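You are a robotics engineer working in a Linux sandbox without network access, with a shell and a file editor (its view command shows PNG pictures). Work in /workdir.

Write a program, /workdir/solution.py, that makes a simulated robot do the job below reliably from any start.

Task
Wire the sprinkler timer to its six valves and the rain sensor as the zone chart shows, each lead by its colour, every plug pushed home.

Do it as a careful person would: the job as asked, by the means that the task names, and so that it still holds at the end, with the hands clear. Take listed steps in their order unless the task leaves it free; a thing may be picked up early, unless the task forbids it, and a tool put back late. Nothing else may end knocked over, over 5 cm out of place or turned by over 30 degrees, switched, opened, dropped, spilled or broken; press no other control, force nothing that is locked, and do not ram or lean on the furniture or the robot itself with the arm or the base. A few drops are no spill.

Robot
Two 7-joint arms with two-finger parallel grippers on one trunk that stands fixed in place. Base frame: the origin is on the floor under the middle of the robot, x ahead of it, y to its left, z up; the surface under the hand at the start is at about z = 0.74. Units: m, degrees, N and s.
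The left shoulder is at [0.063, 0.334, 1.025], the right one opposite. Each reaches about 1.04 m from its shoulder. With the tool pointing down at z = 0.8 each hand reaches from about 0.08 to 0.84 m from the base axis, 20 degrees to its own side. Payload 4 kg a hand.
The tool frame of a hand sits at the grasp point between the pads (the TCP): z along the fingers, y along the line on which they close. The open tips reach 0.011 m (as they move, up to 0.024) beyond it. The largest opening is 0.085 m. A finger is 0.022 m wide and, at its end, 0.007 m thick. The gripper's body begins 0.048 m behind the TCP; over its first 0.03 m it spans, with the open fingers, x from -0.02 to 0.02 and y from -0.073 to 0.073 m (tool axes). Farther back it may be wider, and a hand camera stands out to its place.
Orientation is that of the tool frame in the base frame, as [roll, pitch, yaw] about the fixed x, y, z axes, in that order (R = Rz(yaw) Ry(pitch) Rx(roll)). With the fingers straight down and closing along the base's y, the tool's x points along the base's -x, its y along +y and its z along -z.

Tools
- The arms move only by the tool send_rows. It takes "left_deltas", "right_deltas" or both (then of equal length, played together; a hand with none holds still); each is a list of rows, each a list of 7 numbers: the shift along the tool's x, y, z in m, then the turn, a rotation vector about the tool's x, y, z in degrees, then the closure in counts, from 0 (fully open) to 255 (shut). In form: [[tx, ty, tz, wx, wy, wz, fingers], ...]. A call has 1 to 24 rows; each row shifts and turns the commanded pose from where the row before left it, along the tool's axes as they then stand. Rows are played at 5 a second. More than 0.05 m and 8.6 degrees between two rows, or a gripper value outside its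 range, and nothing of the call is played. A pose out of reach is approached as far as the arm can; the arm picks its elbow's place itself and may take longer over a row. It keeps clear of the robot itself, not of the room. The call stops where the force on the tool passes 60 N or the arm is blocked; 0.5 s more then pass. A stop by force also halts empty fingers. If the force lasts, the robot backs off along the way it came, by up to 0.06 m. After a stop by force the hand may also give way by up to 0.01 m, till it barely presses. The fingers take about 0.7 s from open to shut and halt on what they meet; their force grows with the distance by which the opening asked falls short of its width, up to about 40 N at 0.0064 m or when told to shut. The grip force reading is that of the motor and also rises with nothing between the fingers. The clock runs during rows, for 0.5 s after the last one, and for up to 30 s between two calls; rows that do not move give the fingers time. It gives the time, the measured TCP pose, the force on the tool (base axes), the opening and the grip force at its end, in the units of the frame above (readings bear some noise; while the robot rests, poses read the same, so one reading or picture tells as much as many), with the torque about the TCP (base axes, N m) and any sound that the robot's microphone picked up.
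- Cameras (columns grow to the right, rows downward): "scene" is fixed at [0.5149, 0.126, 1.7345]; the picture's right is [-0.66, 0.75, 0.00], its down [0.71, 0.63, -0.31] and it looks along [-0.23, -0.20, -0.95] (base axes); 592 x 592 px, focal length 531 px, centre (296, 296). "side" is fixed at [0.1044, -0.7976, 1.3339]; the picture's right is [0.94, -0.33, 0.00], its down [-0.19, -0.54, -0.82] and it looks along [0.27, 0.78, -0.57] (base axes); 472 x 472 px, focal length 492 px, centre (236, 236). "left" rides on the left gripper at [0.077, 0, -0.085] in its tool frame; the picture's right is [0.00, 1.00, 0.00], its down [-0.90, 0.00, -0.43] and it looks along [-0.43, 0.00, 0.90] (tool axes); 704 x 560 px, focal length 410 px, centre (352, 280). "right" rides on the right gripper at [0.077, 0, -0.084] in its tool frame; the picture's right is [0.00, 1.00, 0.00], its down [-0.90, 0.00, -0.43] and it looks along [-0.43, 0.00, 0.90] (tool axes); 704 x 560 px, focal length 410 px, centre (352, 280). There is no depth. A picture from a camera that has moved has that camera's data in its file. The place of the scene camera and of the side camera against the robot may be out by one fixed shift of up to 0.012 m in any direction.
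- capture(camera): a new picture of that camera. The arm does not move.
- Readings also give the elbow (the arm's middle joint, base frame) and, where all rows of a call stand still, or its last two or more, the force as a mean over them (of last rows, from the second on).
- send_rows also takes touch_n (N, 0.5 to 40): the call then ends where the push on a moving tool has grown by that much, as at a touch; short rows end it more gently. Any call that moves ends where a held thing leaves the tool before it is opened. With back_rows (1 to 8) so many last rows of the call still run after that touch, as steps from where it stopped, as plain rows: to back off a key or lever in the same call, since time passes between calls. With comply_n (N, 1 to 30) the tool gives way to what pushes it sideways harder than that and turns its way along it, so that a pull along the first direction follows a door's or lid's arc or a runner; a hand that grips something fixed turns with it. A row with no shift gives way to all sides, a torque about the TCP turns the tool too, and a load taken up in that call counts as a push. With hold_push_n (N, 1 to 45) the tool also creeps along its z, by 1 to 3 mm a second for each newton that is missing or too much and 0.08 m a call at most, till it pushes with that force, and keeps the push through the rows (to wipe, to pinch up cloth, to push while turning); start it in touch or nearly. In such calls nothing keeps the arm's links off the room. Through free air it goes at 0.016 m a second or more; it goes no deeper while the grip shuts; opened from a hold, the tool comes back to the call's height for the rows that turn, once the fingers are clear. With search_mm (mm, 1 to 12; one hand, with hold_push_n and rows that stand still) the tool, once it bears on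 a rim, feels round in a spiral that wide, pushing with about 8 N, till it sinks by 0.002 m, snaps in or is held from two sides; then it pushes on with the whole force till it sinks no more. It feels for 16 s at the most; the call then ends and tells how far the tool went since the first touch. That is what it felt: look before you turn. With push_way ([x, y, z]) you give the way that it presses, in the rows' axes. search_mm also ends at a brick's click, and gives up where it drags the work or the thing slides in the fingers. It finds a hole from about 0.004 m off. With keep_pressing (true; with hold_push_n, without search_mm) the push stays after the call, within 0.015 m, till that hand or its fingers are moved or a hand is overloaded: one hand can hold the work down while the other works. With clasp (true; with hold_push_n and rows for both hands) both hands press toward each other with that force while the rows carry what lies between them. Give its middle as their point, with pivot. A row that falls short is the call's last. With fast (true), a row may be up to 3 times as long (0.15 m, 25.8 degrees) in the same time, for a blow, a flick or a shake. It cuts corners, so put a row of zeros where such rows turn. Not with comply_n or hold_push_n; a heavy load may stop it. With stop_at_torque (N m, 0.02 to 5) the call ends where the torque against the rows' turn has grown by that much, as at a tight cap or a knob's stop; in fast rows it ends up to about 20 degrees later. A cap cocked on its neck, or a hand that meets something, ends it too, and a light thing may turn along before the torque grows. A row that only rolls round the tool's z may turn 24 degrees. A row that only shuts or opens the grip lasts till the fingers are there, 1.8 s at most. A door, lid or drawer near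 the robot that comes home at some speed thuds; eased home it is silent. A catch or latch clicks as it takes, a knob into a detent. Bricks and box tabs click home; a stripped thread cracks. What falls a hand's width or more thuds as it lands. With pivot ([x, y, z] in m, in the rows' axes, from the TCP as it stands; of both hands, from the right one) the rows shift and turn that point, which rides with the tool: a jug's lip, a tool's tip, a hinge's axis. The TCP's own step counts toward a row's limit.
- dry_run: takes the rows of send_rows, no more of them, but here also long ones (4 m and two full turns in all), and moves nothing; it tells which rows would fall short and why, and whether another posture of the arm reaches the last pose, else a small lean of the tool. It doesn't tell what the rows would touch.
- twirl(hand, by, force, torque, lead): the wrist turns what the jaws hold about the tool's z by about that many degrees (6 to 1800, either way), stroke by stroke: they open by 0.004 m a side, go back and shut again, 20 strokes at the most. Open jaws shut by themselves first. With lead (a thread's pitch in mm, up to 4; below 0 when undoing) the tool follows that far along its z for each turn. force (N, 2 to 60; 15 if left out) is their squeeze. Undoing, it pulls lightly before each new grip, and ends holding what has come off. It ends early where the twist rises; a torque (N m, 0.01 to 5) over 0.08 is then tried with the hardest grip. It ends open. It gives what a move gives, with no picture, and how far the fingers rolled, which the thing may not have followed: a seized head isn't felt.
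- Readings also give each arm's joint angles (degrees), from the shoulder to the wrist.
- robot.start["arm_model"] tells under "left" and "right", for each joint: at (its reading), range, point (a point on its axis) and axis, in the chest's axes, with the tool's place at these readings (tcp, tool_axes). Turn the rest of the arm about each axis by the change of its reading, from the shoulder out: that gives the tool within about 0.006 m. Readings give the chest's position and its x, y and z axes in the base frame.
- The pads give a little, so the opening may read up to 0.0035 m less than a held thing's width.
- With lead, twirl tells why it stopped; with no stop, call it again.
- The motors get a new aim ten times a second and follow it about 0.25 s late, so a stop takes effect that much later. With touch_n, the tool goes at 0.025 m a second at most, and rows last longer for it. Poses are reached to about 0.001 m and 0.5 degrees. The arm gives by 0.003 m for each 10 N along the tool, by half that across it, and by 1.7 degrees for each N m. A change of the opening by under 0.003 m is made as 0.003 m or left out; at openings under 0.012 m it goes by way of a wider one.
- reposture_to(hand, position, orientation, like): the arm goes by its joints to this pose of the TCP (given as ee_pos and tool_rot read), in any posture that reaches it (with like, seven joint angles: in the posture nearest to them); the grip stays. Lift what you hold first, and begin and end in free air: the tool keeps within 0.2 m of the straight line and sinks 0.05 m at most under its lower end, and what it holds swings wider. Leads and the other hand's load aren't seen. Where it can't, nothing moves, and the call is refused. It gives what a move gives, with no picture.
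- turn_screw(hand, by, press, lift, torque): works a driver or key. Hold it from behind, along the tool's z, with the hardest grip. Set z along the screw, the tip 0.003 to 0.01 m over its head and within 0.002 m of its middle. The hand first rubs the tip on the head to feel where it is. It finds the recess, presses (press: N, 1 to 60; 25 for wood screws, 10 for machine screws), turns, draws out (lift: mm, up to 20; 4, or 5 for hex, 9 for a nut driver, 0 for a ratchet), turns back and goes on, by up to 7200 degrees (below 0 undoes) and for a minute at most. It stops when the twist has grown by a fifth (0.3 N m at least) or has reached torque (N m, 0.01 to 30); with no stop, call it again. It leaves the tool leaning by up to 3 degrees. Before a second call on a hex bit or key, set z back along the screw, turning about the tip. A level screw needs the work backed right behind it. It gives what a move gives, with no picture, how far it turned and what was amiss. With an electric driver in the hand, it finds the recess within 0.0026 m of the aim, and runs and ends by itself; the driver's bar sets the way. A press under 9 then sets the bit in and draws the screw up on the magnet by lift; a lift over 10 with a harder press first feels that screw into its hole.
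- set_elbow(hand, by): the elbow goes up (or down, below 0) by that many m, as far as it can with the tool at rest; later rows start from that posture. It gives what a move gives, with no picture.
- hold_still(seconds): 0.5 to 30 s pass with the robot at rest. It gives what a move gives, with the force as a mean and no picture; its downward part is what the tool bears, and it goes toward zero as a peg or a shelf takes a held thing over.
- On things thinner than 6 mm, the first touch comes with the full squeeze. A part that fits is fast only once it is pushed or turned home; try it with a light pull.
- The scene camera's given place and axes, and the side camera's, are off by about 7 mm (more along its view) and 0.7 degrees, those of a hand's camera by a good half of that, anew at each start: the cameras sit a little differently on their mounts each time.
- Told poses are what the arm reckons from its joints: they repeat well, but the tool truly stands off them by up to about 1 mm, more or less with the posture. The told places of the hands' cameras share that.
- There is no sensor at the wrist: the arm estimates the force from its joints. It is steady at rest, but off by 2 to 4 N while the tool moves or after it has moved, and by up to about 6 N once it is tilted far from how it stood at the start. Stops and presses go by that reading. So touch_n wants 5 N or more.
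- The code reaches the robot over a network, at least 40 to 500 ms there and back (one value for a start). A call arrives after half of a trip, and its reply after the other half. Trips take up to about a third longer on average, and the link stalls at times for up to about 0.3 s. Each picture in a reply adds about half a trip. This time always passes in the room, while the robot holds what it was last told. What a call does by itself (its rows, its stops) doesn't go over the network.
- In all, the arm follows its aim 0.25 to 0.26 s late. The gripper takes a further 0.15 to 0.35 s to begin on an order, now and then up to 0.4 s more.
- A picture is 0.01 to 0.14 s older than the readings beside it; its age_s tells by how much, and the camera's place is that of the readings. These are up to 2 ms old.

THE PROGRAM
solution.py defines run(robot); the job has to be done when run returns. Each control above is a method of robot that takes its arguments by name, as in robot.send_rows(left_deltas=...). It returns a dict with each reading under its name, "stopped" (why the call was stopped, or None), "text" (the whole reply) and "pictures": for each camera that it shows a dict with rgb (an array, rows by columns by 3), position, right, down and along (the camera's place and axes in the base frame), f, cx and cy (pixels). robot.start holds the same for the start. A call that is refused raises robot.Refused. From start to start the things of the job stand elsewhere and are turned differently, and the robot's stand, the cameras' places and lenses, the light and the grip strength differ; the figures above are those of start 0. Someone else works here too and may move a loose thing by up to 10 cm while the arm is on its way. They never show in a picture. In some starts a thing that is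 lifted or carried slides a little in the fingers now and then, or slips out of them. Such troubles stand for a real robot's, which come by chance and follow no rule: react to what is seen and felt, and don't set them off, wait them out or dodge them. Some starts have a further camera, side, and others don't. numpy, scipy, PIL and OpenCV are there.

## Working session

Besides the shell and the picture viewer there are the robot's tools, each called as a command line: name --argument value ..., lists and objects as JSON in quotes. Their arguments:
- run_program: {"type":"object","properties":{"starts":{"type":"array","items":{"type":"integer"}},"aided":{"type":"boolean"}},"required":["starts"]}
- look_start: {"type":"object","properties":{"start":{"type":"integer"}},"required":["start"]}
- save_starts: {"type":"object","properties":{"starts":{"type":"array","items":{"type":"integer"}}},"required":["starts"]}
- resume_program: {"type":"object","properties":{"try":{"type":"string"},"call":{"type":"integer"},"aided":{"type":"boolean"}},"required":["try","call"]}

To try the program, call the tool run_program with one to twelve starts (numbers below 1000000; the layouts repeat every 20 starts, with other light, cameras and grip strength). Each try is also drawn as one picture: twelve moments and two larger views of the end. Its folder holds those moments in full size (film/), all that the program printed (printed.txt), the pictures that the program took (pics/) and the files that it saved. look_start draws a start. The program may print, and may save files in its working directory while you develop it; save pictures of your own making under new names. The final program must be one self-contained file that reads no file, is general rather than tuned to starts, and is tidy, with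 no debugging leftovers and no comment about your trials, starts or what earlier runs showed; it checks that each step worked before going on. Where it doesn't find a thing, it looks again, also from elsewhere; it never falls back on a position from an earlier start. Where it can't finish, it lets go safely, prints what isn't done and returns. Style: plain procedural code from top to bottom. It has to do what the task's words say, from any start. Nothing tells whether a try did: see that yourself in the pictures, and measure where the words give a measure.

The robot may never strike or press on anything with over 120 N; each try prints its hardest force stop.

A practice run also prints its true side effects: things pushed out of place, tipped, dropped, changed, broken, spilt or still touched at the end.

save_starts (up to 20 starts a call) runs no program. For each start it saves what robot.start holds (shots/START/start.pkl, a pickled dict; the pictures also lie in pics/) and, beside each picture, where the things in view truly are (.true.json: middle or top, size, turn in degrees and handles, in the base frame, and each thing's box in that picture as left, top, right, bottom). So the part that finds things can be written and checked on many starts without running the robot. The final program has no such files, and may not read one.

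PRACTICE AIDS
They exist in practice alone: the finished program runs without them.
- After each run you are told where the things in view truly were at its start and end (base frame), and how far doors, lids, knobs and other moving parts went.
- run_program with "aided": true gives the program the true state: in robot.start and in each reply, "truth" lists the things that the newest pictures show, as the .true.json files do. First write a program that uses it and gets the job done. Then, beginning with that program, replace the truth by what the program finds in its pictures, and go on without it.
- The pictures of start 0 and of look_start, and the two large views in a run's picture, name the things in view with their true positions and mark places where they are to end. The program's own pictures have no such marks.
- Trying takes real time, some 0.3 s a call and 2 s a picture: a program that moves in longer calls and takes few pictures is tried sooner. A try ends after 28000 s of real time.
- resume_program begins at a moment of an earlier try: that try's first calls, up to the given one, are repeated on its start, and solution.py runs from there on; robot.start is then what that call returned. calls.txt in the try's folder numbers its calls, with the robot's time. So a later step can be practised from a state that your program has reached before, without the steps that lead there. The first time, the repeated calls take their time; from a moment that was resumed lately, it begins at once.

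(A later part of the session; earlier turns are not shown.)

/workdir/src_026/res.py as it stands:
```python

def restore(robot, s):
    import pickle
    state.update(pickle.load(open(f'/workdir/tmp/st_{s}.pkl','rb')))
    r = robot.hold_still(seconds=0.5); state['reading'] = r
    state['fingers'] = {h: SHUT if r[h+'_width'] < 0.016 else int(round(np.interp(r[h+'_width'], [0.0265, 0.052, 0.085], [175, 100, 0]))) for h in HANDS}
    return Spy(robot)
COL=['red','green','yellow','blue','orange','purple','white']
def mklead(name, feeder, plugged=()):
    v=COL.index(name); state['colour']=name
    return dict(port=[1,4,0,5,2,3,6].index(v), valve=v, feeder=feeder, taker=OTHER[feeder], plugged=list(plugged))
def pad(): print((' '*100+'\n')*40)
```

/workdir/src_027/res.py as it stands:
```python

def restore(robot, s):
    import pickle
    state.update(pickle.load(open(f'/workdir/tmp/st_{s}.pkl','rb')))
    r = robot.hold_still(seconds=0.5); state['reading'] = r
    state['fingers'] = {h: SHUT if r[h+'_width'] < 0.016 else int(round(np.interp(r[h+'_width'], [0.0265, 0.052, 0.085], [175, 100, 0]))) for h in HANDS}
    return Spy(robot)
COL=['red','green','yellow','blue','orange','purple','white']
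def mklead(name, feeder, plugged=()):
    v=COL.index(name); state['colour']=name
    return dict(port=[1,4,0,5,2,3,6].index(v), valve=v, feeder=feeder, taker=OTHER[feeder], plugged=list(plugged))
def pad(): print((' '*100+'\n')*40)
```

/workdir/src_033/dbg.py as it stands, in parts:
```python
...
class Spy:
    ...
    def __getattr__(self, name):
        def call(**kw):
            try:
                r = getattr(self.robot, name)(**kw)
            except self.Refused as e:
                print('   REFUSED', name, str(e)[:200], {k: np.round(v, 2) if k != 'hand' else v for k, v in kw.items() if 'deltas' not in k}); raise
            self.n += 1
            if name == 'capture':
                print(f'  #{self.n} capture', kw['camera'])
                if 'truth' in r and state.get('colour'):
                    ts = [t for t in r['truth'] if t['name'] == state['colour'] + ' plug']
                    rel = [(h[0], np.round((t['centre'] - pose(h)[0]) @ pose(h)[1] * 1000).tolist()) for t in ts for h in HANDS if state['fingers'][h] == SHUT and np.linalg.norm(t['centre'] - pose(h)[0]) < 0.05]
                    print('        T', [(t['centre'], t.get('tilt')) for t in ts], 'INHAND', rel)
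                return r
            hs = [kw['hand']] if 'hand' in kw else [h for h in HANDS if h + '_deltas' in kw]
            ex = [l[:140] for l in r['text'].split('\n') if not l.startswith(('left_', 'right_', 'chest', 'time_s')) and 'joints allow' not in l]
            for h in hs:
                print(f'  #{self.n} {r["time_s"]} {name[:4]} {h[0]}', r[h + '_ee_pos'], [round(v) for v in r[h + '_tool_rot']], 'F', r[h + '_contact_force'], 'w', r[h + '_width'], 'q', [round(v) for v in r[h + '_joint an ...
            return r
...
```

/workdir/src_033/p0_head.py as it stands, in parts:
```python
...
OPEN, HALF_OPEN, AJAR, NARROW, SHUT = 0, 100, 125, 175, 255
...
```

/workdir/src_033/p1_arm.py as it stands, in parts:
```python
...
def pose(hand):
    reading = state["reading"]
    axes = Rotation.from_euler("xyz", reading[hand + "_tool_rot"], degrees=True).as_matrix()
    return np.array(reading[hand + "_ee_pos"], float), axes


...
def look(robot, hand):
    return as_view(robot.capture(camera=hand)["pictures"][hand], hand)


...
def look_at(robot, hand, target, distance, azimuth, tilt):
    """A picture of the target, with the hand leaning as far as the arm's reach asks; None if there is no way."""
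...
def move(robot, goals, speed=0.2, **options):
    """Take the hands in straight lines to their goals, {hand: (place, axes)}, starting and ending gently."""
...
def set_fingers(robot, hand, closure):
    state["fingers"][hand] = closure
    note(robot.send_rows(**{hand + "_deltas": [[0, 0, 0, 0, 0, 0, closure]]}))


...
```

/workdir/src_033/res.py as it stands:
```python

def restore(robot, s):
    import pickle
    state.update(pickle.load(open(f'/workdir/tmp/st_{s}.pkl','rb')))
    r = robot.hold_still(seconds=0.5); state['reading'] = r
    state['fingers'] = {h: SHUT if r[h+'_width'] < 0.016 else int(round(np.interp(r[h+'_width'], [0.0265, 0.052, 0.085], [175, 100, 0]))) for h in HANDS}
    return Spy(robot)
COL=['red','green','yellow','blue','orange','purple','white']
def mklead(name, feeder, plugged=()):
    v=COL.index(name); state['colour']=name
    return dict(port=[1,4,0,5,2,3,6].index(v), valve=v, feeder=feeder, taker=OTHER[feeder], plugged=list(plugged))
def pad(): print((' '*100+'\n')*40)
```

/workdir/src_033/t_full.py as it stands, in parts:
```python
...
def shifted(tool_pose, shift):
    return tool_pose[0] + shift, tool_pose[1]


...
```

View /workdir/tmp/m.png

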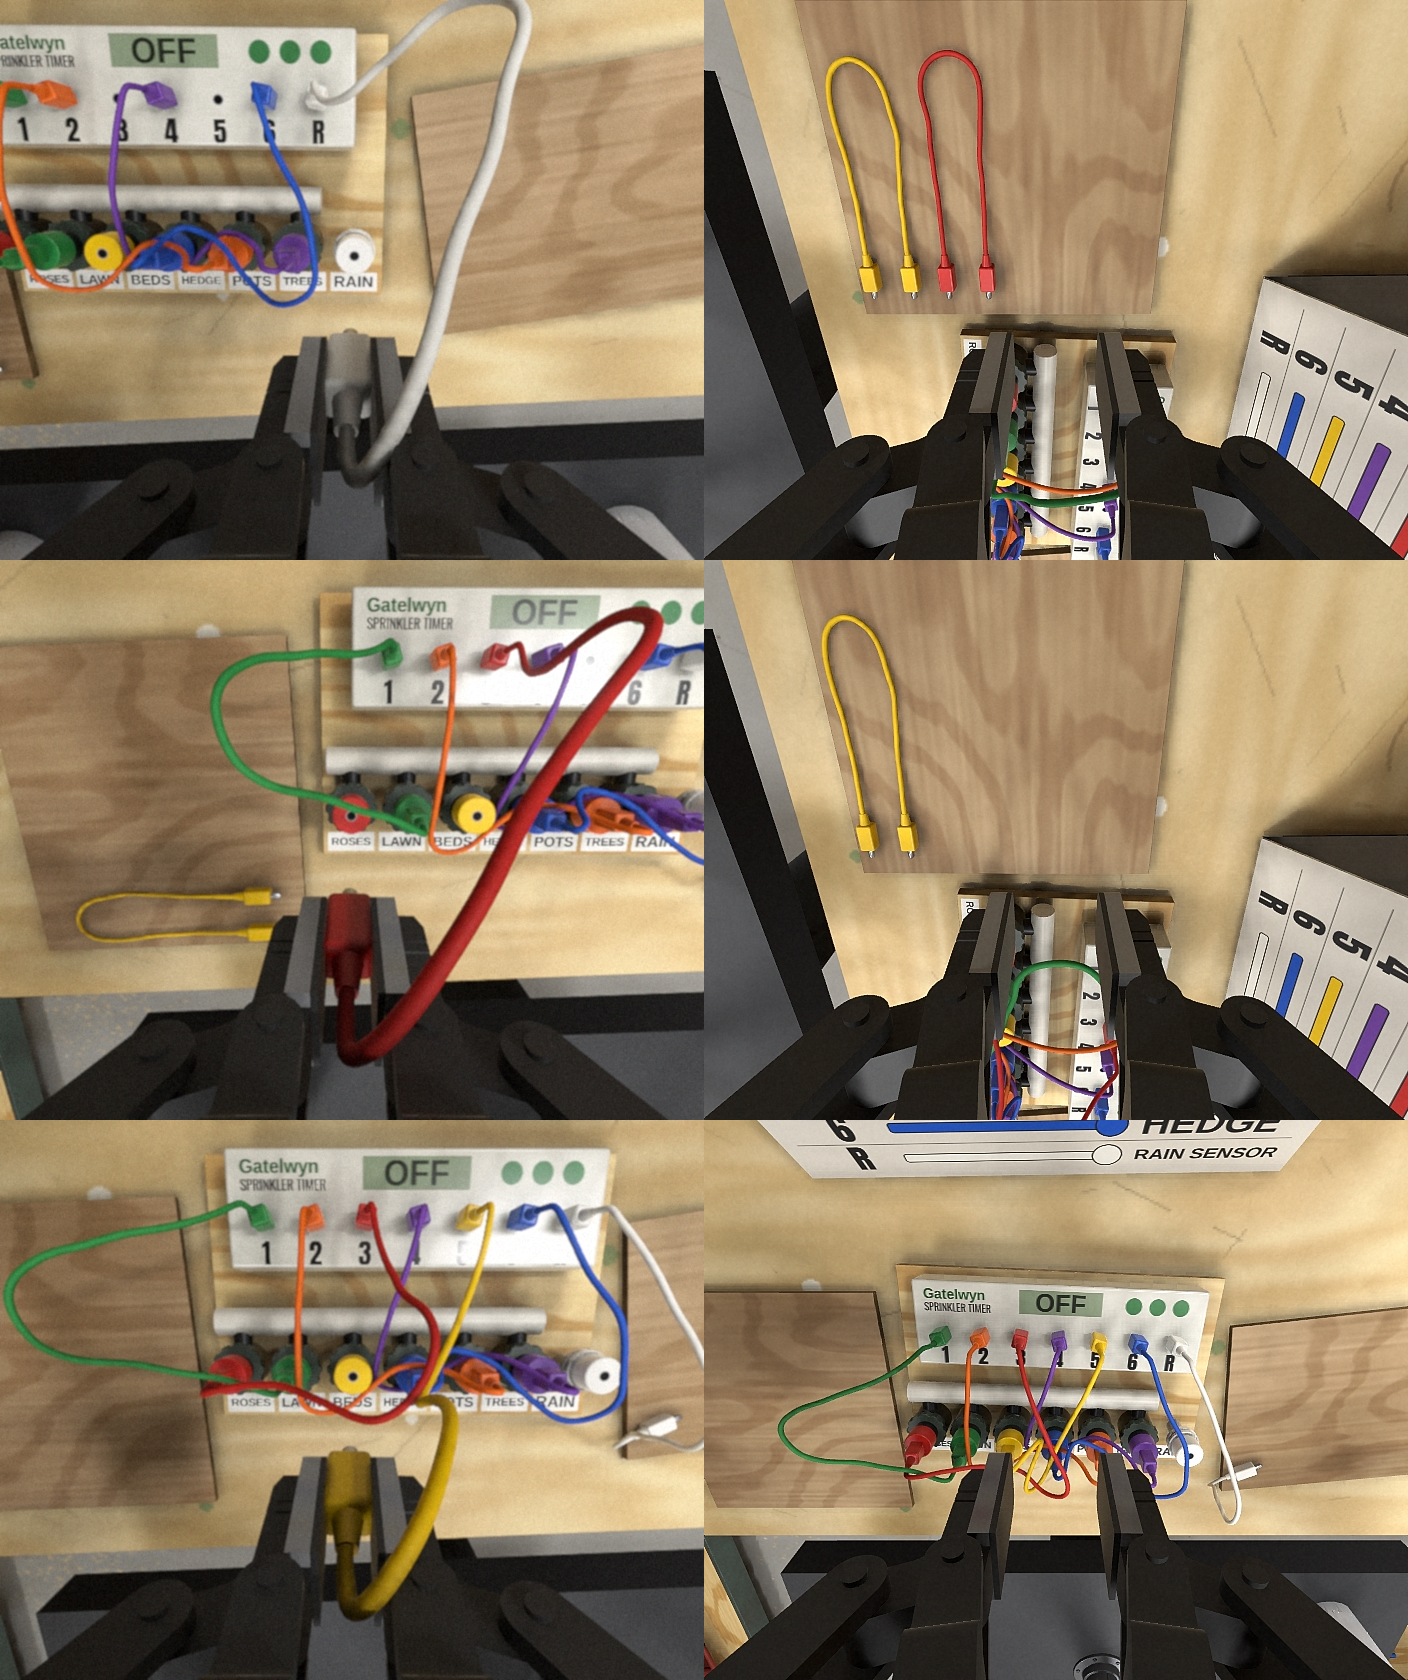

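```bash
cd /workdir && sed -n 584,617p runs/033_start236/calls.txt | awk '{printf "%s:%s(%.1f)%s ", $1,$2,$2-p,substr($4,1,3); p=$2}'; echo; echo; sed -n 689,728p runs/033_start236/calls.txt | awk '{printf "%s:%s(%.1f)%s ", $1,$2,$2-p,substr($4,1,3); p=$2}'; echo;echo; sed -n 462,514p runs/033_start236/calls.txt | awk '{printf "%s:%s(%.1f)%s ", $1,$2,$2-p,substr($4,1,3); p=$2}'; ls runs/033_start236/film; python -c "
from PIL import Image
import glob
ims=[Image.open(f'runs/033_start236/pics/{n}.png').convert('RGB') for n in ('704_right','818_right')]+[Image.open(f).convert('RGB') for f in sorted(glob.glob('runs/033_start236/film/*'))[9:11]]
m=Image.new('RGB',(1408,1160))
for i,im in enumerate(ims): m.paste(im,((i%2)*704,(i//2)*560))
m.save('tmp/m.png')"
```

```text
584:1110.3(1110.3)cap 585:1113.1(2.8)sen 586:1114.8(1.7)sen 587:1115.6(0.8)sen 588:1116.4(0.8)sen 589:1117.2(0.8)sen 590:1118.1(0.9)sen 591:1118.9(0.8)sen 592:1119.7(0.8)sen 593:1120.6(0.9)sen 594:1121.4(0.8)sen 595:1122.2(0.8)sen 596:1123.0(0.8)sen 597:1123.9(0.9)sen 598:1131.7(7.8)sen 599:1132.6(0.9)sen 600:1133.4(0.8)sen 601:1134.2(0.8)sen 602:1135.1(0.9)sen 603:1135.9(0.8)sen 604:1136.7(0.8)sen 605:1137.5(0.8)sen 606:1138.4(0.9)sen 607:1139.2(0.8)sen 608:1140.0(0.8)sen 609:1141.2(1.2)sen 610:1142.5(1.3)sen 611:1148.7(6.2)sen 612:1149.5(0.8)sen 613:1153.1(3.6)rep 614:1155.5(2.4)rep 615:1156.4(0.9)sen 616:1156.5(0.1)cap 617:1158.8(2.3)sen 

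689:1308.2(1308.2)cap 690:1311.0(2.8)sen 691:1313.1(2.1)sen 692:1313.9(0.8)sen 693:1314.7(0.8)sen 694:1315.5(0.8)sen 695:1316.4(0.9)sen 696:1317.2(0.8)sen 697:1318.0(0.8)sen 698:1318.8(0.8)sen 699:1319.7(0.9)sen 700:1320.6(0.9)sen 701:1321.4(0.8)sen 702:1322.2(0.8)sen 703:1323.1(0.9)sen 704:1323.9(0.8)sen 705:1325.3(1.4)sen 706:1326.2(0.9)sen 707:1327.0(0.8)sen 708:1327.8(0.8)sen 709:1328.7(0.9)sen 710:1329.5(0.8)sen 711:1330.3(0.8)sen 712:1331.1(0.8)sen 713:1331.9(0.8)sen 714:1332.8(0.9)sen 715:1333.6(0.8)sen 716:1334.4(0.8)sen 717:1335.3(0.9)sen 718:1336.1(0.8)sen 719:1336.9(0.8)sen 720:1338.2(1.3)sen 721:1339.4(1.2)sen 722:1345.4(6.0)sen 723:1346.7(1.3)sen 724:1350.9(4.2)rep 725:1353.7(2.8)rep 726:1354.6(0.9)sen 727:1354.7(0.1)cap 728:1358.6(3.9)sen 

462:893.3(893.3)cap 463:896.1(2.8)sen 464:898.2(2.1)sen 465:899.0(0.8)sen 466:899.8(0.8)sen 467:900.6(0.8)sen 468:901.5(0.9)sen 469:902.3(0.8)sen 470:903.1(0.8)sen 471:904.0(0.9)sen 472:904.8(0.8)sen 473:905.6(0.8)sen 474:906.5(0.9)sen 475:907.5(1.0)sen 476:915.3(7.8)sen 477:916.1(0.8)sen 478:917.0(0.9)sen 479:917.8(0.8)sen 480:918.6(0.8)sen 481:919.5(0.9)sen 482:920.3(0.8)sen 483:921.1(0.8)sen 484:921.9(0.8)sen 485:922.7(0.8)sen 486:923.6(0.9)sen 487:924.4(0.8)sen 488:925.2(0.8)sen 489:926.0(0.8)sen 490:926.9(0.9)sen 491:927.7(0.8)sen 492:928.5(0.8)sen 493:929.5(1.0)sen 494:930.3(0.8)sen 495:931.1(0.8)sen 496:932.0(0.9)sen 497:932.8(0.8)sen 498:933.6(0.8)sen 499:934.4(0.8)sen 500:935.3(0.9)sen 501:936.1(0.8)sen 502:936.9(0.8)sen 503:937.7(0.8)sen 504:938.6(0.9)sen 505:939.4(0.8)sen 506:940.8(1.4)sen 507:942.1(1.3)sen 508:948.0(5.9)sen 509:949.2(1.2)sen 510:953.4(4.2)rep 511:955.7(2.3)rep 512:956.5(0.8)sen 513:956.7(0.2)cap 514:959.0(2.3)sen 00_0s.png
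01_54s.png
02_107s.png
03_156s.png
04_262s.png
05_364s.png
06_564s.png
07_779s.png
08_965s.png
09_1132s.png
10_1391s.png
11_1587s.png
```

View /workdir/tmp/m.png

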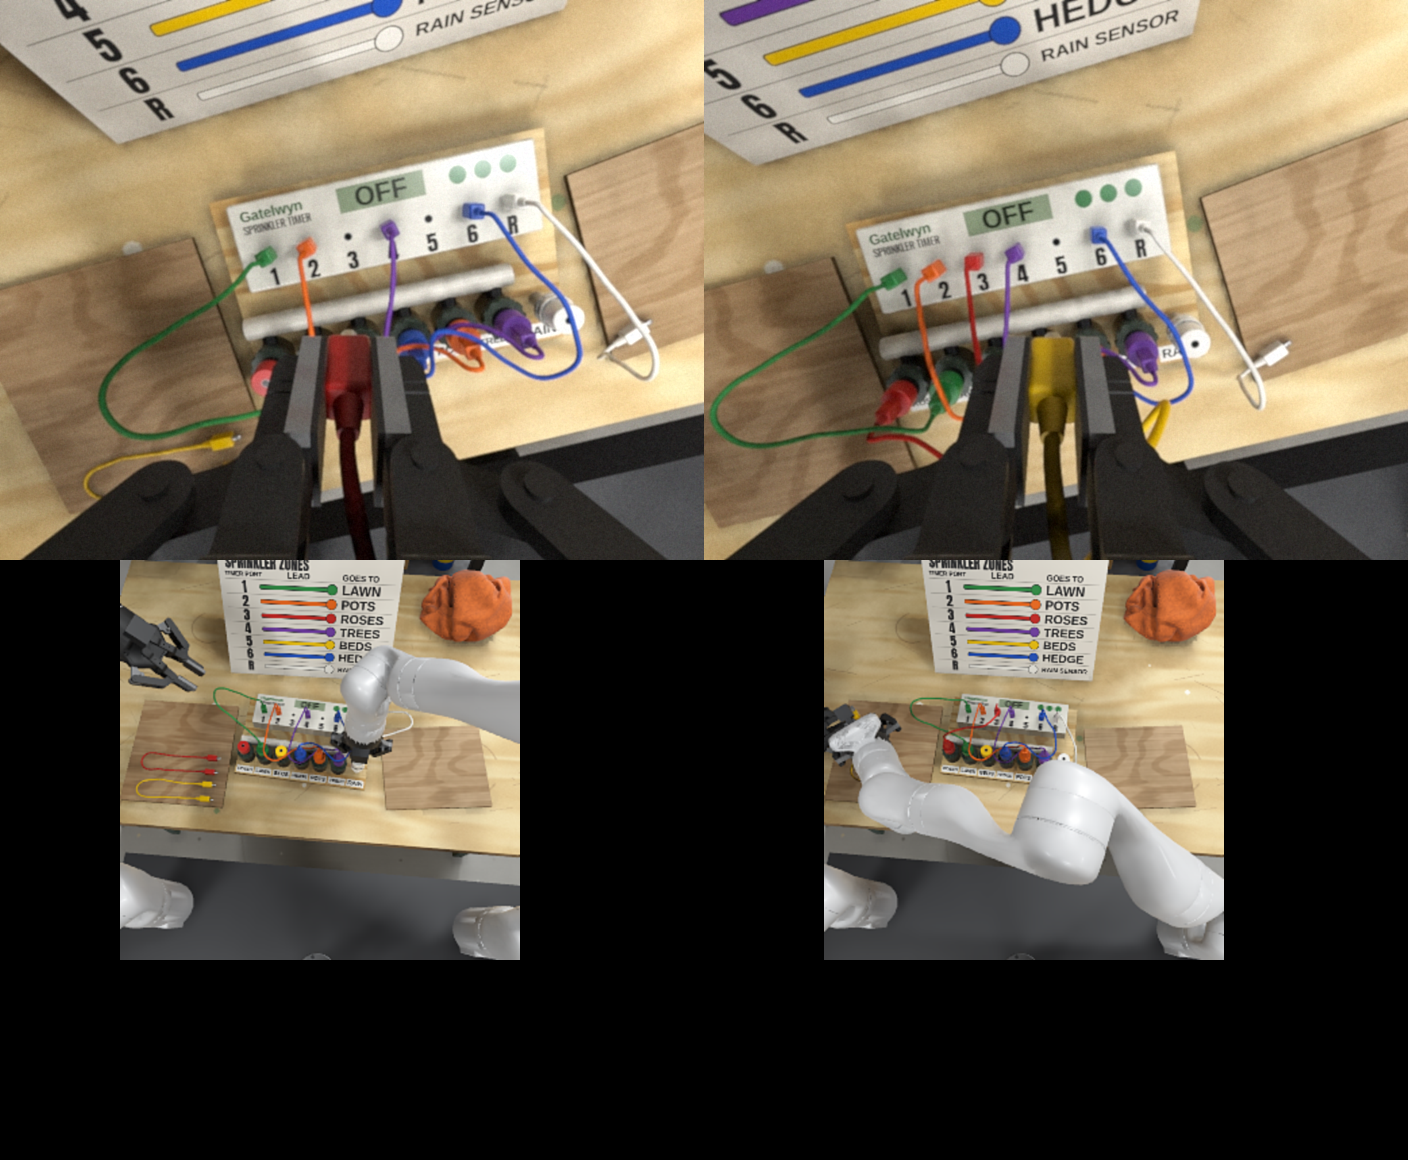

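```bash
cd /workdir && cat > src/t_x.py <<'E'

def run(robot):
    robot=restore(robot,101); B='right'; A='left'
    p=pose(B)[0]
    print(look_at(robot,A,p+0.05*Z,0.27,150,62) is not None); look(robot,B)
    set_fingers(robot,B,NARROW); look(robot,A); look(robot,B)
    for k in range(7):
        print('up', move(robot,{B:shifted(pose(B),0.02*Z)},0.05,touch_n=11)); look(robot,A); look(robot,B)
    pad()
E
sed -i "s/print('   REFUSED', name, str(e)\[:200\], {k: np.round(v, 2) if k != 'hand' else v for k, v in kw.items() if 'deltas' not in k}); raise/print('   REFUSED', name, str(e)[:60]); raise/" src/dbg.py; ./mk.sh src/res.py src/t_x.py
```

```text
(no output)
```

resume_program --try "033_start236" --call 608

```text
start 236: the program ran to its end; ended at 1168 s after 29 calls; force stops 0; side effects: none; picture: runs/034_start236/film.png
truly, at the start (base frame, m): orange lead middle [0.363, -0.272, 0.752]; orange plug middle [0.334, -0.174, 0.755], turned -155.0 degrees; orange plug middle [0.369, -0.17, 0.755], turned -48.0 degrees; yellow lead middle [0.318, 0.397, 0.752]; yellow plug middle [0.3, 0.297, 0.755], turned -106.0 degrees; yellow plug middle [0.336, 0.297, 0.755], turned -66.0 degrees; red lead middle [0.386, 0.398, 0.752]; red plug middle [0.368, 0.297, 0.755], turned -49.0 degrees; red plug middle [0.404, 0.297, 0.755], turned -82.0 degrees; white lead middle [0.454, 0.398, 0.752]; white plug middle [0.436, 0.297, 0.755], turned -72.0 degrees; white plug middle [0.472, 0.297, 0.755], turned -30.0 degrees; green lead middle [0.43, -0.264, 0.752]; green plug middle [0.401, -0.166, 0.755], turned -70.0 degrees; green plug middle [0.437, -0.162, 0.755], turned 8.0 degrees; blue lead middle [0.522, 0.398, 0.752]
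truly, at the end (base frame, m): orange lead middle [0.436, 0.111, 0.84]; orange plug middle [0.524, 0.141, 0.802], turned 106.0 degrees; orange plug middle [0.411, 0.028, 0.83], turned 89.0 degrees; yellow lead middle [0.318, 0.397, 0.752]; yellow plug middle [0.3, 0.297, 0.755], turned 99.0 degrees; yellow plug middle [0.336, 0.297, 0.755], turned 109.0 degrees; red lead middle [0.386, 0.398, 0.752]; red plug middle [0.368, 0.297, 0.755], turned 70.0 degrees; red plug middle [0.404, 0.297, 0.755], turned 105.0 degrees; white lead middle [0.447, -0.078, 0.843]; white plug middle [0.517, -0.039, 0.802], turned 77.0 degrees; white plug middle [0.465, -0.048, 0.764], turned 64.0 degrees; green lead middle [0.476, 0.211, 0.896]; green plug middle [0.525, 0.177, 0.802], turned 105.0 degrees; green plug middle [0.416, 0.163, 0.83], turned 89.0 degrees; blue lead middle [0.438, 0.003, 0.855]
```

```bash
cd /workdir; ls; ls src; wc -l src/p*.py; cat final.py; cat mk.sh; ls runs/034_start236 runs/034_start236/pics; cat runs/034_start236/printed.txt | tail -50
```

```text
__pycache__
am0.py
e1.py
e2.py
e3.py
e4.py
e5.py
e6.py
final.py
geo.py
k1.py
k2.py
keep
kin.py
kin2.py
lib0.py
mk.sh
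mont.py
pics
runs
shots
solution.py
src
src_013
src_019
src_021
src_023
src_024
src_026
src_027
src_033
start0
tmp
dbg.py
p0_head.py
p1_arm.py
p2_cam.py
p3_board.py
p4_colour.py
p5_plug.py
p6_grip.py
p7_steps.py
res.py
t_full.py
t_inj.py
t_run.py
t_sn.py
t_survey.py
t_tw.py
t_x.py
   45 src/p0_head.py
  157 src/p1_arm.py
   40 src/p2_cam.py
  117 src/p3_board.py
   88 src/p4_colour.py
  125 src/p5_plug.py
   95 src/p6_grip.py
  482 src/p7_steps.py
 1149 total
"""Build the tidy solution.py from src/ without the debugging lines."""
import ast,glob,re,sys
s=''.join(open(f).read() for f in sorted(glob.glob('/workdir/src/p[0-9]*.py')))
L=s.split('\n'); drop=set()
for n in ast.walk(ast.parse(s)):
    if isinstance(n,ast.Expr) and isinstance(n.value,ast.Call) and getattr(n.value.func,'id','')=='dbg':
        drop|=set(range(n.lineno-1,n.end_lineno))
s='\n'.join(l for i,l in enumerate(L) if i not in drop and not l.endswith('# dbg')).rstrip()+'\n'
assert 'dbg' not in s and 'Spy' not in s and 'COL[' not in s
t=ast.parse(s)
loads={n.id for n in ast.walk(t) if isinstance(n,ast.Name) and isinstance(n.ctx,ast.Load)}
for n in t.body:
    names=[n.name] if isinstance(n,ast.FunctionDef) else [x.id for x in ast.walk(n) if isinstance(x,ast.Name) and isinstance(x.ctx,ast.Store)] if isinstance(n,ast.Assign) else [a.asname or a.name for a in n.names] if isinstance(n,(ast.Import,ast.ImportFrom)) else []
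    for x in names:
        if x not in loads and x!='run': print('unused',x)
    if isinstance(n,ast.FunctionDef):
        st={x.id for x in ast.walk(n) if isinstance(x,ast.Name) and isinstance(x.ctx,ast.Store)}|{a.arg for a in n.args.args}
        ld={x.id for x in ast.walk(n) if isinstance(x,ast.Name) and isinstance(x.ctx,ast.Load)}
        for x in st-ld-{'_'}: print('unused local',n.name,x)
for i,l in enumerate(s.split('\n')):
    if len(l)>120: print('long',i+1,len(l))
open(sys.argv[1] if len(sys.argv)>1 else '/workdir/solution.py','w').write(s)
print(len(s.split('\n')),'lines')
#!/bin/bash
cd /workdir; cat src/p[0-9]*.py src/dbg.py "$@" > solution.py; python -m py_compile solution.py
runs/034_start236:
calls.txt
film
film.png
pics
printed.txt
solution.py

runs/034_start236/pics:
668_left.json
668_left.png
669_right.json
669_right.png
671_left.json
671_left.png
672_right.json
672_right.png
674_left.json
674_left.png
675_right.json
675_right.png
677_left.json
677_left.png
678_right.json
678_right.png
680_left.json
680_left.png
681_right.json
681_right.png
683_left.json
683_left.png
684_right.json
684_right.png
686_left.json
686_left.png
687_right.json
687_right.png
689_left.json
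689_left.png
690_right.json
690_right.png
692_left.json
692_left.png
693_right.json
693_right.png
  #22 capture right
  #23 1165.7 send r [0.4029, -0.0576, 0.9635] [180, 0, -4] F [0.5, -1.0, -0.1] w 0.0269 q [22, 24, -23, 94, 10, 64, -51] 
up True
  #24 capture left
  #25 capture right
  #26 1167.8 send r [0.4023, -0.0573, 0.9835] [180, 0, -4] F [0.7, 0.7, -0.4] w 0.0269 q [22, 23, -23, 92, 9, 67, -51] 
up True
  #27 capture left
  #28 capture right
                                                                                                    
                                                                                                    
                                                                                                    
                                                                                                    
                                                                                                    
                                                                                                    
                                                                                                    
                                                                                                    
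                                                                                                    
                                                                                                    
                                                                                                    
                                                                                                    
                                                                                                    
                                                                                                    
                                                                                                    
                                                                                                    
                                                                                                    
                                                                                                    
                                                                                                    
                                                                                                    
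                                                                                                    
                                                                                                    
                                                                                                    
                                                                                                    
                                                                                                    
                                                                                                    
                                                                                                    
                                                                                                    
                                                                                                    
                                                                                                    
                                                                                                    
                                                                                                    
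                                                                                                    
                                                                                                    
                                                                                                    
                                                                                                    
                                                                                                    
                                                                                                    
                                                                                                    
                                                                                                    
```

```bash
cd /workdir; python final.py; cmp solution.py keep/final_033.py; cat solution.py | sed -n 1,420p
```

```text
1125 lines
"""Wire the sprinkler timer to its valves and the rain sensor, lead by lead."""
import cv2
import numpy as np
from scipy.ndimage import map_coordinates
from scipy.optimize import least_squares
from scipy.spatial.transform import Rotation

X, Y, Z = np.eye(3)
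HANDS = ("left", "right")
SIDE = {"left": 1, "right": -1}
OTHER = {"left": "right", "right": "left"}

OPEN, HALF_OPEN, AJAR, NARROW, SHUT = 0, 100, 125, 175, 255
WRIST = 0.31
CAMERA_PLACE, CAMERA_TILT = np.array([0.077, 0, -0.085]), 25.5

TABLE_Z = 0.74
PORT_PITCH, VALVE_PITCH, ROW_GAP = 0.036, 0.045, 0.108
PORT_HEIGHT, VALVE_HEIGHT = 0.050, 0.078
LYING_HEIGHT, SEATED_HEIGHT = 0.0155, 0.012
HANG_BEHIND, HANG_LIFT = 0.06, 0.28
LOOP_REACH = 0.2
COARSE, FINE = 0.002, 0.0005

state = {}


def unit(v):
    return np.asarray(v, float) / np.linalg.norm(v)


def frame(z, x):
    """The rotation whose z axis is z and whose x axis lies nearest to x."""
    z = unit(z)
    x = unit(x - np.dot(x, z) * z)
    return np.column_stack([x, np.cross(z, x), z])


def turn(axis, degrees):
    return Rotation.from_rotvec(unit(axis) * np.radians(degrees)).as_matrix()


def heading(degrees):
    return turn(Z, degrees) @ X


# ---------------------------------------------------------------- arms

def arm_chain(hand, angles):
    """Tool place, tool axes, joint points and joint axes of an arm at these joint angles."""
    model = state["start"]["arm_model"][hand]
    chest = np.array(state["start"]["chest position"])
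    rotation, shift, points, axes = np.eye(3), np.zeros(3), [], []
    for point, axis, change in zip(model["point"], model["axis"], angles - model["at"]):
        points.append(rotation @ (chest + point) + shift)
        axes.append(rotation @ unit(axis))
        step = turn(axes[-1], change)
        rotation, shift = step @ rotation, step @ (shift - points[-1]) + points[-1]
    tool_axes = frame(model["tool_axes"][2], np.array(model["tool_axes"][0]))
    return rotation @ (chest + model["tcp"]) + shift, rotation @ tool_axes, np.array(points), np.array(axes)


def posture(hand, place, axes, swivel=0):
    """Joint angles with the elbow up for a tool pose, or None where it is out of comfortable reach."""
    model = state["start"]["arm_model"][hand]
    wrist = place - WRIST * axes[:, 2]
    outward = wrist - model["point"][1] - state["start"]["chest position"]
    if not 0.255 < np.linalg.norm(outward) < 0.72:
        return None
    angles = np.array([-SIDE[hand] * np.degrees(np.arctan2(outward[1], outward[0])), 30, swivel, 95, 0, 50, 0.0])
    for _ in range(80):
        now_place, now_axes, points, joint_axes = arm_chain(hand, angles)
        now_wrist = now_place - WRIST * now_axes[:, 2]
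        error = np.append(wrist - now_wrist, 0.3 * Rotation.from_matrix(axes @ now_axes.T).as_rotvec())
        if np.linalg.norm(error) < 1e-3:
            break
        jacobian = np.vstack([np.cross(joint_axes, now_wrist - points).T, 0.3 * joint_axes.T])
        jacobian[:, 2] = 0
        step = np.degrees(jacobian.T @ np.linalg.solve(jacobian @ jacobian.T + 1e-5 * np.eye(6), error))
        angles += step * min(1, 20 / np.abs(step).max())
    else:
        return None
    if abs(wrap(angles[4])) > 120:
        angles[4:] = angles[4] + 180, -angles[5], angles[6] + 180
    angles = wrap(angles)
    low, high = np.array(model["range"]).T
    return angles if np.all((angles > low + 2) & (angles < high - 2)) else None


def wrap(degrees):
    return (degrees + 180) % 360 - 180


def note(reply):
    state["reading"] = reply
    return reply


def heard(sound):
    return any(line.startswith("heard") and sound in line for line in state["reading"]["text"].splitlines())


def pose(hand):
    reading = state["reading"]
    axes = Rotation.from_euler("xyz", reading[hand + "_tool_rot"], degrees=True).as_matrix()
    return np.array(reading[hand + "_ee_pos"], float), axes


def angle_to(hand, axes):
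    return np.degrees(Rotation.from_matrix(pose(hand)[1].T @ axes).magnitude())


def arrived(hand, place, axes):
    return np.linalg.norm(pose(hand)[0] - place) < 0.015 and angle_to(hand, axes) < 8


def swing(robot, hand, place, axes):
    """Go to a pose by the joints, which also sets the elbow and the wrist right."""
    for swivel in (0, -25, 25, -50, 50):
        angles = posture(hand, place, axes, swivel)
        if angles is None:
            continue
        try:
            note(robot.reposture_to(hand=hand, position=place.tolist(), like=angles.tolist(),
                                    orientation=Rotation.from_matrix(axes).as_euler("xyz", degrees=True).tolist()))
        except robot.Refused:
            continue
        return arrived(hand, place, axes)
    return False


def look(robot, hand):
    return as_view(robot.capture(camera=hand)["pictures"][hand], hand)


def viewpoint(target, distance, azimuth, tilt):
    """The tool pose whose camera looks at a target from this distance, azimuth and tilt off the vertical."""
    back = turn(heading(azimuth + 90), tilt) @ Z
    axes = frame(-back, heading(azimuth)) @ turn(Y, CAMERA_TILT)
    return target + distance * back - axes @ CAMERA_PLACE, axes


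def look_at(robot, hand, target, distance, azimuth, tilt):
    """A picture of the target, with the hand leaning as far as the arm's reach asks; None if there is no way."""
    place, axes = viewpoint(target, distance, azimuth, tilt)
    shoulder = state["start"]["arm_model"][hand]["point"][1]
    for lean in (0, 8, -8, 16, -16, 24, -24, 32, -32):
        leaning = turn(np.cross(Z, shoulder - target), lean)
        if swing(robot, hand, target + leaning @ (place - target), leaning @ axes):
            note(robot.hold_still(seconds=0.5))
            return look(robot, hand)
    return None


def move(robot, goals, speed=0.2, **options):
    """Take the hands in straight lines to their goals, {hand: (place, axes)}, starting and ending gently."""
    paths = {}
    for hand, (place, axes) in goals.items():
        now_place, now_axes = pose(hand)
        paths[hand] = now_axes, place - now_place, Rotation.from_matrix(now_axes.T @ axes).as_rotvec()
    steps = max(max(np.linalg.norm(shift) / (0.2 * speed), np.degrees(np.linalg.norm(twist)) / 8)
                for _, shift, twist in paths.values())
    pace = np.convolve(np.ones(int(steps) + 1), np.ones(min(4, int(steps) + 1)))
    done = np.append(0, np.cumsum(pace)) / pace.sum()
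    rows = {hand: [[*map(float, shift * share @ axes @ Rotation.from_rotvec(twist * before).as_matrix()),
                    *map(float, np.degrees(twist * share)), state["fingers"][hand]]
                   for before, share in zip(done, np.diff(done))]
            for hand, (axes, shift, twist) in paths.items()}
    held = sum(map(has_plug, HANDS))
    for first in range(0, len(done) - 1, 24):
        reply = note(robot.send_rows(**{hand + "_deltas": rows[hand][first:first + 24] for hand in rows}, **options))
        if reply["stopped"]:
            return sum(map(has_plug, HANDS)) < held and move(robot, goals, speed, **options)
    return all(arrived(hand, *goals[hand]) for hand in goals)


def roll(robot, hand, axes):
    """Make a wide turn of a hand on the spot by the joints, which keeps the elbow up and the wrist off its stop."""
    return angle_to(hand, axes) < 40 or swing(robot, hand, pose(hand)[0], axes)


def lift(robot, hand, goal, speed=0.05):
    """Raise a hand to a goal; if it feels a pull on the way, as from a snagged lead, it comes back down."""
    start = pose(hand)
    if move(robot, {hand: goal}, speed, touch_n=11):
        return True
    move(robot, {hand: start}, 0.05)
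    return False


def set_fingers(robot, hand, closure):
    state["fingers"][hand] = closure
    note(robot.send_rows(**{hand + "_deltas": [[0, 0, 0, 0, 0, 0, closure]]}))


def holds(hand):
    return state["fingers"][hand] == SHUT and state["reading"][hand + "_width"] > 0.002


def has_plug(hand):
    return holds(hand) and 0.011 < state["reading"][hand + "_width"] < 0.015


# ---------------------------------------------------------------- pictures

def as_view(picture, hand):
    axes = np.column_stack([picture["right"], picture["down"], picture["along"]])
    rgb = np.asarray(picture["rgb"], np.float32)
    return {"hand": hand, "rgb": rgb, "light": rgb.max(axis=2),
            "place": np.array(picture["position"], float), "axes": Rotation.from_matrix(axes).as_matrix(),
            "f": picture["f"], "centre": np.array([picture["cx"] - 0.5, picture["cy"] - 0.5])}


def camera_pose(view, mount=None):
    """Place and axes of a view's camera, corrected for the error of its mount."""
    mount = state["mount"][view["hand"]] if mount is None else mount
    return view["place"] + view["axes"] @ mount[:3], view["axes"] @ Rotation.from_rotvec(mount[3:]).as_matrix()


def project(view, points, mount=None):
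    place, axes = camera_pose(view, mount)
    local = (np.asarray(points) - place) @ axes
    return view["centre"] + view["f"] * local[..., :2] / np.maximum(local[..., 2:], 1e-3)


def sight(view, pixel):
    """The camera's place and the direction in which it sees a pixel."""
    place, axes = camera_pose(view)
    return place, unit(axes @ np.append((np.asarray(pixel) - view["centre"]) / view["f"], 1))


def level_grid(middle, half, step):
    """Points of a level square round a middle; the first index runs along x, the second along y."""
    ticks = np.arange(-round(half / step), round(half / step) + 1) * step
    return middle + ticks[:, None, None] * X + ticks[None, :, None] * Y


def sample(view, image, points):
    """An image of this view, read at the places where the points appear."""
    pixels = project(view, points).astype(np.float32)
    return cv2.remap(image, pixels[..., 0], pixels[..., 1], cv2.INTER_LINEAR)


# ---------------------------------------------------------------- the board

def socket_points(board):
    """The seven timer ports, then the seven valve sockets, each row from left to right."""
    x, y, z, yaw = board
    ahead, left = heading(yaw), heading(yaw + 90)
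    steps = np.arange(3, -4, -1)[:, None]
    ports = ahead * ROW_GAP / 2 + steps * PORT_PITCH * left + PORT_HEIGHT * Z
    valves = -ahead * ROW_GAP / 2 + steps * VALVE_PITCH * left + VALVE_HEIGHT * Z
    return np.vstack([ports, valves]) + [x, y, z]


def hole_score(view, grid):
    """How much darker each grid point is than the darkest part of a small ring round it."""
    step = grid[1, 0, 0] - grid[0, 0, 0]
    light = cv2.GaussianBlur(sample(view, view["light"], grid), (0, 0), 0.0008 / step)
    reach = round(0.0055 / step)
    ring = np.zeros((2 * reach + 1,) * 2, np.uint8)
    cv2.circle(ring, (reach, reach), reach, 1)
    around = cv2.erode(light, ring)
    return np.maximum(around - light, 0) / (around + 30)


def find_board(view):
    """The board's rough place [x, y, z, yaw] from the pattern of its holes, or None."""
    place, ray = sight(view, view["centre"])
    middle = place + ray * (TABLE_Z - place[2]) / ray[2]
    maps = []
    for height in (PORT_HEIGHT, VALVE_HEIGHT):
        grid = level_grid(middle + height * Z, 0.36, 0.001)
        score = np.minimum(hole_score(view, grid) / 0.3, 1)
        maps.append(cv2.GaussianBlur(cv2.dilate(score, np.ones((9, 9))), (0, 0), 2)[::2, ::2])
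    best, board = 6.0, None
    for yaw in np.arange(-45, 46):
        shifts = np.round(socket_points([0, 0, 0, yaw])[:, :2] / 0.002).astype(int)
        total = sum(np.roll(maps[i // 7], -shift, axis=(0, 1)) for i, shift in enumerate(shifts))
        i, j = np.unravel_index(total.argmax(), total.shape)
        if total[i, j] > best:
            best, board = total[i, j], np.array([*grid[2 * i, 2 * j, :2], TABLE_Z, yaw])
    return board


def find_hole(view, guess, radius):
    """The pixel at which a socket's hole is seen near the guessed place, or None."""
    grid = level_grid(guess, radius + 0.007, 0.0005)
    score = hole_score(view, grid)
    score[np.linalg.norm(grid - guess, axis=2) > radius] = 0
    if score.max() < 0.25:
        return None
    peak = grid[np.unravel_index(score.argmax(), score.shape)]
    weight = np.maximum(score - score.max() / 2, 0) * (np.linalg.norm(grid - peak, axis=2) < 0.004)
    return project(view, (grid * weight[..., None]).sum(axis=(0, 1)) / weight.sum())


def fit_board(views, board):
    """Fit the board, both camera mounts and the small offset between the arms to the holes seen in the views."""
    def unpack(values):
        mounts = {"left": values[:6], "right": values[6:12]}
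        common, offset = values[12:16] * [1, 1, 1, 100], np.append(values[16:], [0, 0])
        return mounts, {hand: board + common + SIDE[hand] * offset for hand in HANDS}

    def misfit(values):
        mounts, boards = unpack(values)
        points = {hand: socket_points(boards[hand]) for hand in HANDS}
        errors = [project(view, points[view["hand"]][i], mounts[view["hand"]]) - pixel for view, i, pixel in seen]
        return np.concatenate(errors + [values[:12] / 0.008, values[[14, 16, 17]] / 0.0005])

    values = np.zeros(18)
    for radius in (0.013, 0.006, 0.003):
        boards = unpack(values)[1]
        seen = [(view, i, find_hole(view, point, radius))
                for view in views for i, point in enumerate(socket_points(boards[view["hand"]]))]
        seen = [entry for entry in seen if entry[2] is not None]
        if min(sum(view["hand"] == hand for view, _, _ in seen) for hand in HANDS) < 20:
            return False
        values = least_squares(misfit, values, loss="soft_l1", f_scale=0.7, x_scale=0.001).x
        state["mount"], state["board"] = unpack(values)
    return np.median(np.abs(misfit(values))) < 1


def timer_face(view, board, margin, step):
    """The print on the timer's top, seen from straight above, with a margin round it."""
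    ahead = np.arange(-round((0.036 + margin) / step), round((0.036 + margin) / step) + 1) * step
    across = np.arange(-round((0.13 + margin) / step), round((0.13 + margin) / step) + 1) * step
    middle = socket_points(board)[3] + 0.0075 * heading(board[3])
    points = middle + ahead[:, None, None] * heading(board[3]) + across[:, None] * heading(board[3] + 90)
    shade = np.log(sample(view, view["light"], points) + 20)
    detail = cv2.GaussianBlur(shade, (0, 0), 0.001 / step) - cv2.GaussianBlur(shade, (0, 0), 0.004 / step)
    return np.clip(detail, -0.15, 0.15)


def learn_face(views):
    """Keep the timer's print, coarse and fine, as most of the views show it."""
    faces = {step: [timer_face(view, state["board"][view["hand"]], 0, step) for view in views]
             for step in (COARSE, FINE)}
    state["face"] = {step: np.median(faces[step], axis=0) for step in faces}


def follow_board(view):
    """Find the timer's print again in a new view and update the board's place; False if it is not seen."""
    board = state["board"][view["hand"]]
    for reach, step, angles in ((0.15, COARSE, np.arange(-30, 31, 1.5)), (0.004, FINE, np.arange(-1.2, 1.3, 0.2))):
        known = state["face"][step]
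        turned = [board + [0, 0, 0, angle] for angle in angles]
        scores = np.array([cv2.matchTemplate(timer_face(view, guess, reach, step), known, cv2.TM_CCORR)
                           for guess in turned]) / np.sum(known ** 2)
        k, i, j = np.unravel_index(scores.argmax(), scores.shape)
        board = turned[k] + np.append(turn(Z, turned[k][3]) @ [i * step - reach, j * step - reach, 0], 0)
    if scores.max() < 0.35:
        return False
    change = board - state["board"][view["hand"]]
    if np.hypot(*change[:2]) > 0.0022 or abs(change[3]) > 0.7:
        state["board"] = {hand: state["board"][hand] + change for hand in HANDS}
    return True


# ---------------------------------------------------------------- colours and the chart

def chroma(rgb, hand):
    """White-balanced colours as complex numbers: the angle is the hue, the length the saturation."""
    hue, saturation, _ = cv2.split(cv2.cvtColor(np.float32(rgb / state["white"][hand]), cv2.COLOR_RGB2HSV))
    return saturation * np.exp(1j * np.radians(hue))


def read_caps(views):
    """Balance each camera on the timer's white top, then take the colours of the seven valve caps."""
    ring = np.array([heading(angle) for angle in range(0, 360, 15)])
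    tops, caps = {hand: [] for hand in HANDS}, []
    for view in views:
        points = socket_points(state["board"][view["hand"]])[:, None]
        tops[view["hand"]].extend(sample(view, view["rgb"], points[:7] + 0.006 * ring).reshape(-1, 3))
        caps.append(np.median(sample(view, view["rgb"], points[7:] + 0.009 * ring), axis=1))
    state["white"] = {}
    for hand in HANDS:
        top = np.array([rgb for rgb in tops[hand] if rgb.min() > 40])
        top = top[top.max(axis=1) <= max(248, np.percentile(top.max(axis=1), 10))]
        state["white"][hand] = 255 * np.median(top / top.max(axis=1, keepdims=True), axis=0)
    colours = np.concatenate([chroma(cap[None], view["hand"]) for cap, view in zip(caps, views)])
    least_glare = np.take_along_axis(colours, np.argsort(np.abs(colours), axis=0)[len(views) // 2:], axis=0)
    colours = np.median(least_glare.real, axis=0) + 1j * np.median(least_glare.imag, axis=0)
    state["colours"] = np.where(np.abs(colours) < 0.2, 0, colours)


def is_white(valve):
    return state["colours"][valve] == 0


def likeness(view, valve):
    """For each pixel, from 0 to 1: is its colour nearer to this valve's cap than to other caps and the background?"""
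    def distance(samples):
        return np.abs(palette[:, None] - np.ravel(samples)).min(axis=1)

    colours = chroma(cv2.GaussianBlur(view["rgb"], (0, 0), 0.7), view["hand"])
    index = np.int32(np.round(50 + 50 * colours.real) * 101 + np.round(50 + 50 * colours.imag))
    palette = (np.arange(-50, 51)[:, None] + 1j * np.arange(-50, 51)).ravel() / 50
    shades = np.outer(state["colours"], np.linspace(0.65, 1.4, 13))
    own = distance(shades[valve])
    lit = np.clip((view["light"] - 25) / 15, 0, 1)
    common = palette[(np.bincount(index[lit > 0], minlength=len(palette)) > 0.002 * index.size)
                     & (own > (0.2 if is_white(valve) else 0.06))]
    rivals = distance(np.concatenate([np.delete(shades, valve, axis=0).ravel(), common]))
    if is_white(valve):
        lit = np.clip((view["light"] / np.percentile(view["light"], 75) - 0.6) / 0.2, 0, 1)
    return np.float32(np.clip(0.5 + (rivals - own) / 0.1, 0, 1)[index] * lit)


def find_bars(view, valve):
    """Middle and direction, in pixels, of each bar in this valve's colour behind the board."""
    mask = cv2.morphologyEx(np.uint8(likeness(view, valve) > 0.4), cv2.MORPH_OPEN, np.ones((4, 4)))
    board = state["board"][view["hand"]]
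    bars = []
    for outline in cv2.findContours(mask, cv2.RETR_EXTERNAL, cv2.CHAIN_APPROX_NONE)[0]:
        middle, size, angle = cv2.minAreaRect(outline)
        place, ray = sight(view, middle)
        behind = (place + ray * (TABLE_Z - place[2]) / min(ray[2], -0.01) - board[:3]) @ heading(board[3])
        if max(size) > max(40, 3.5 * min(size)) and behind > ROW_GAP:
            bars.append((middle, angle + 90 * (size[1] > size[0])))
```

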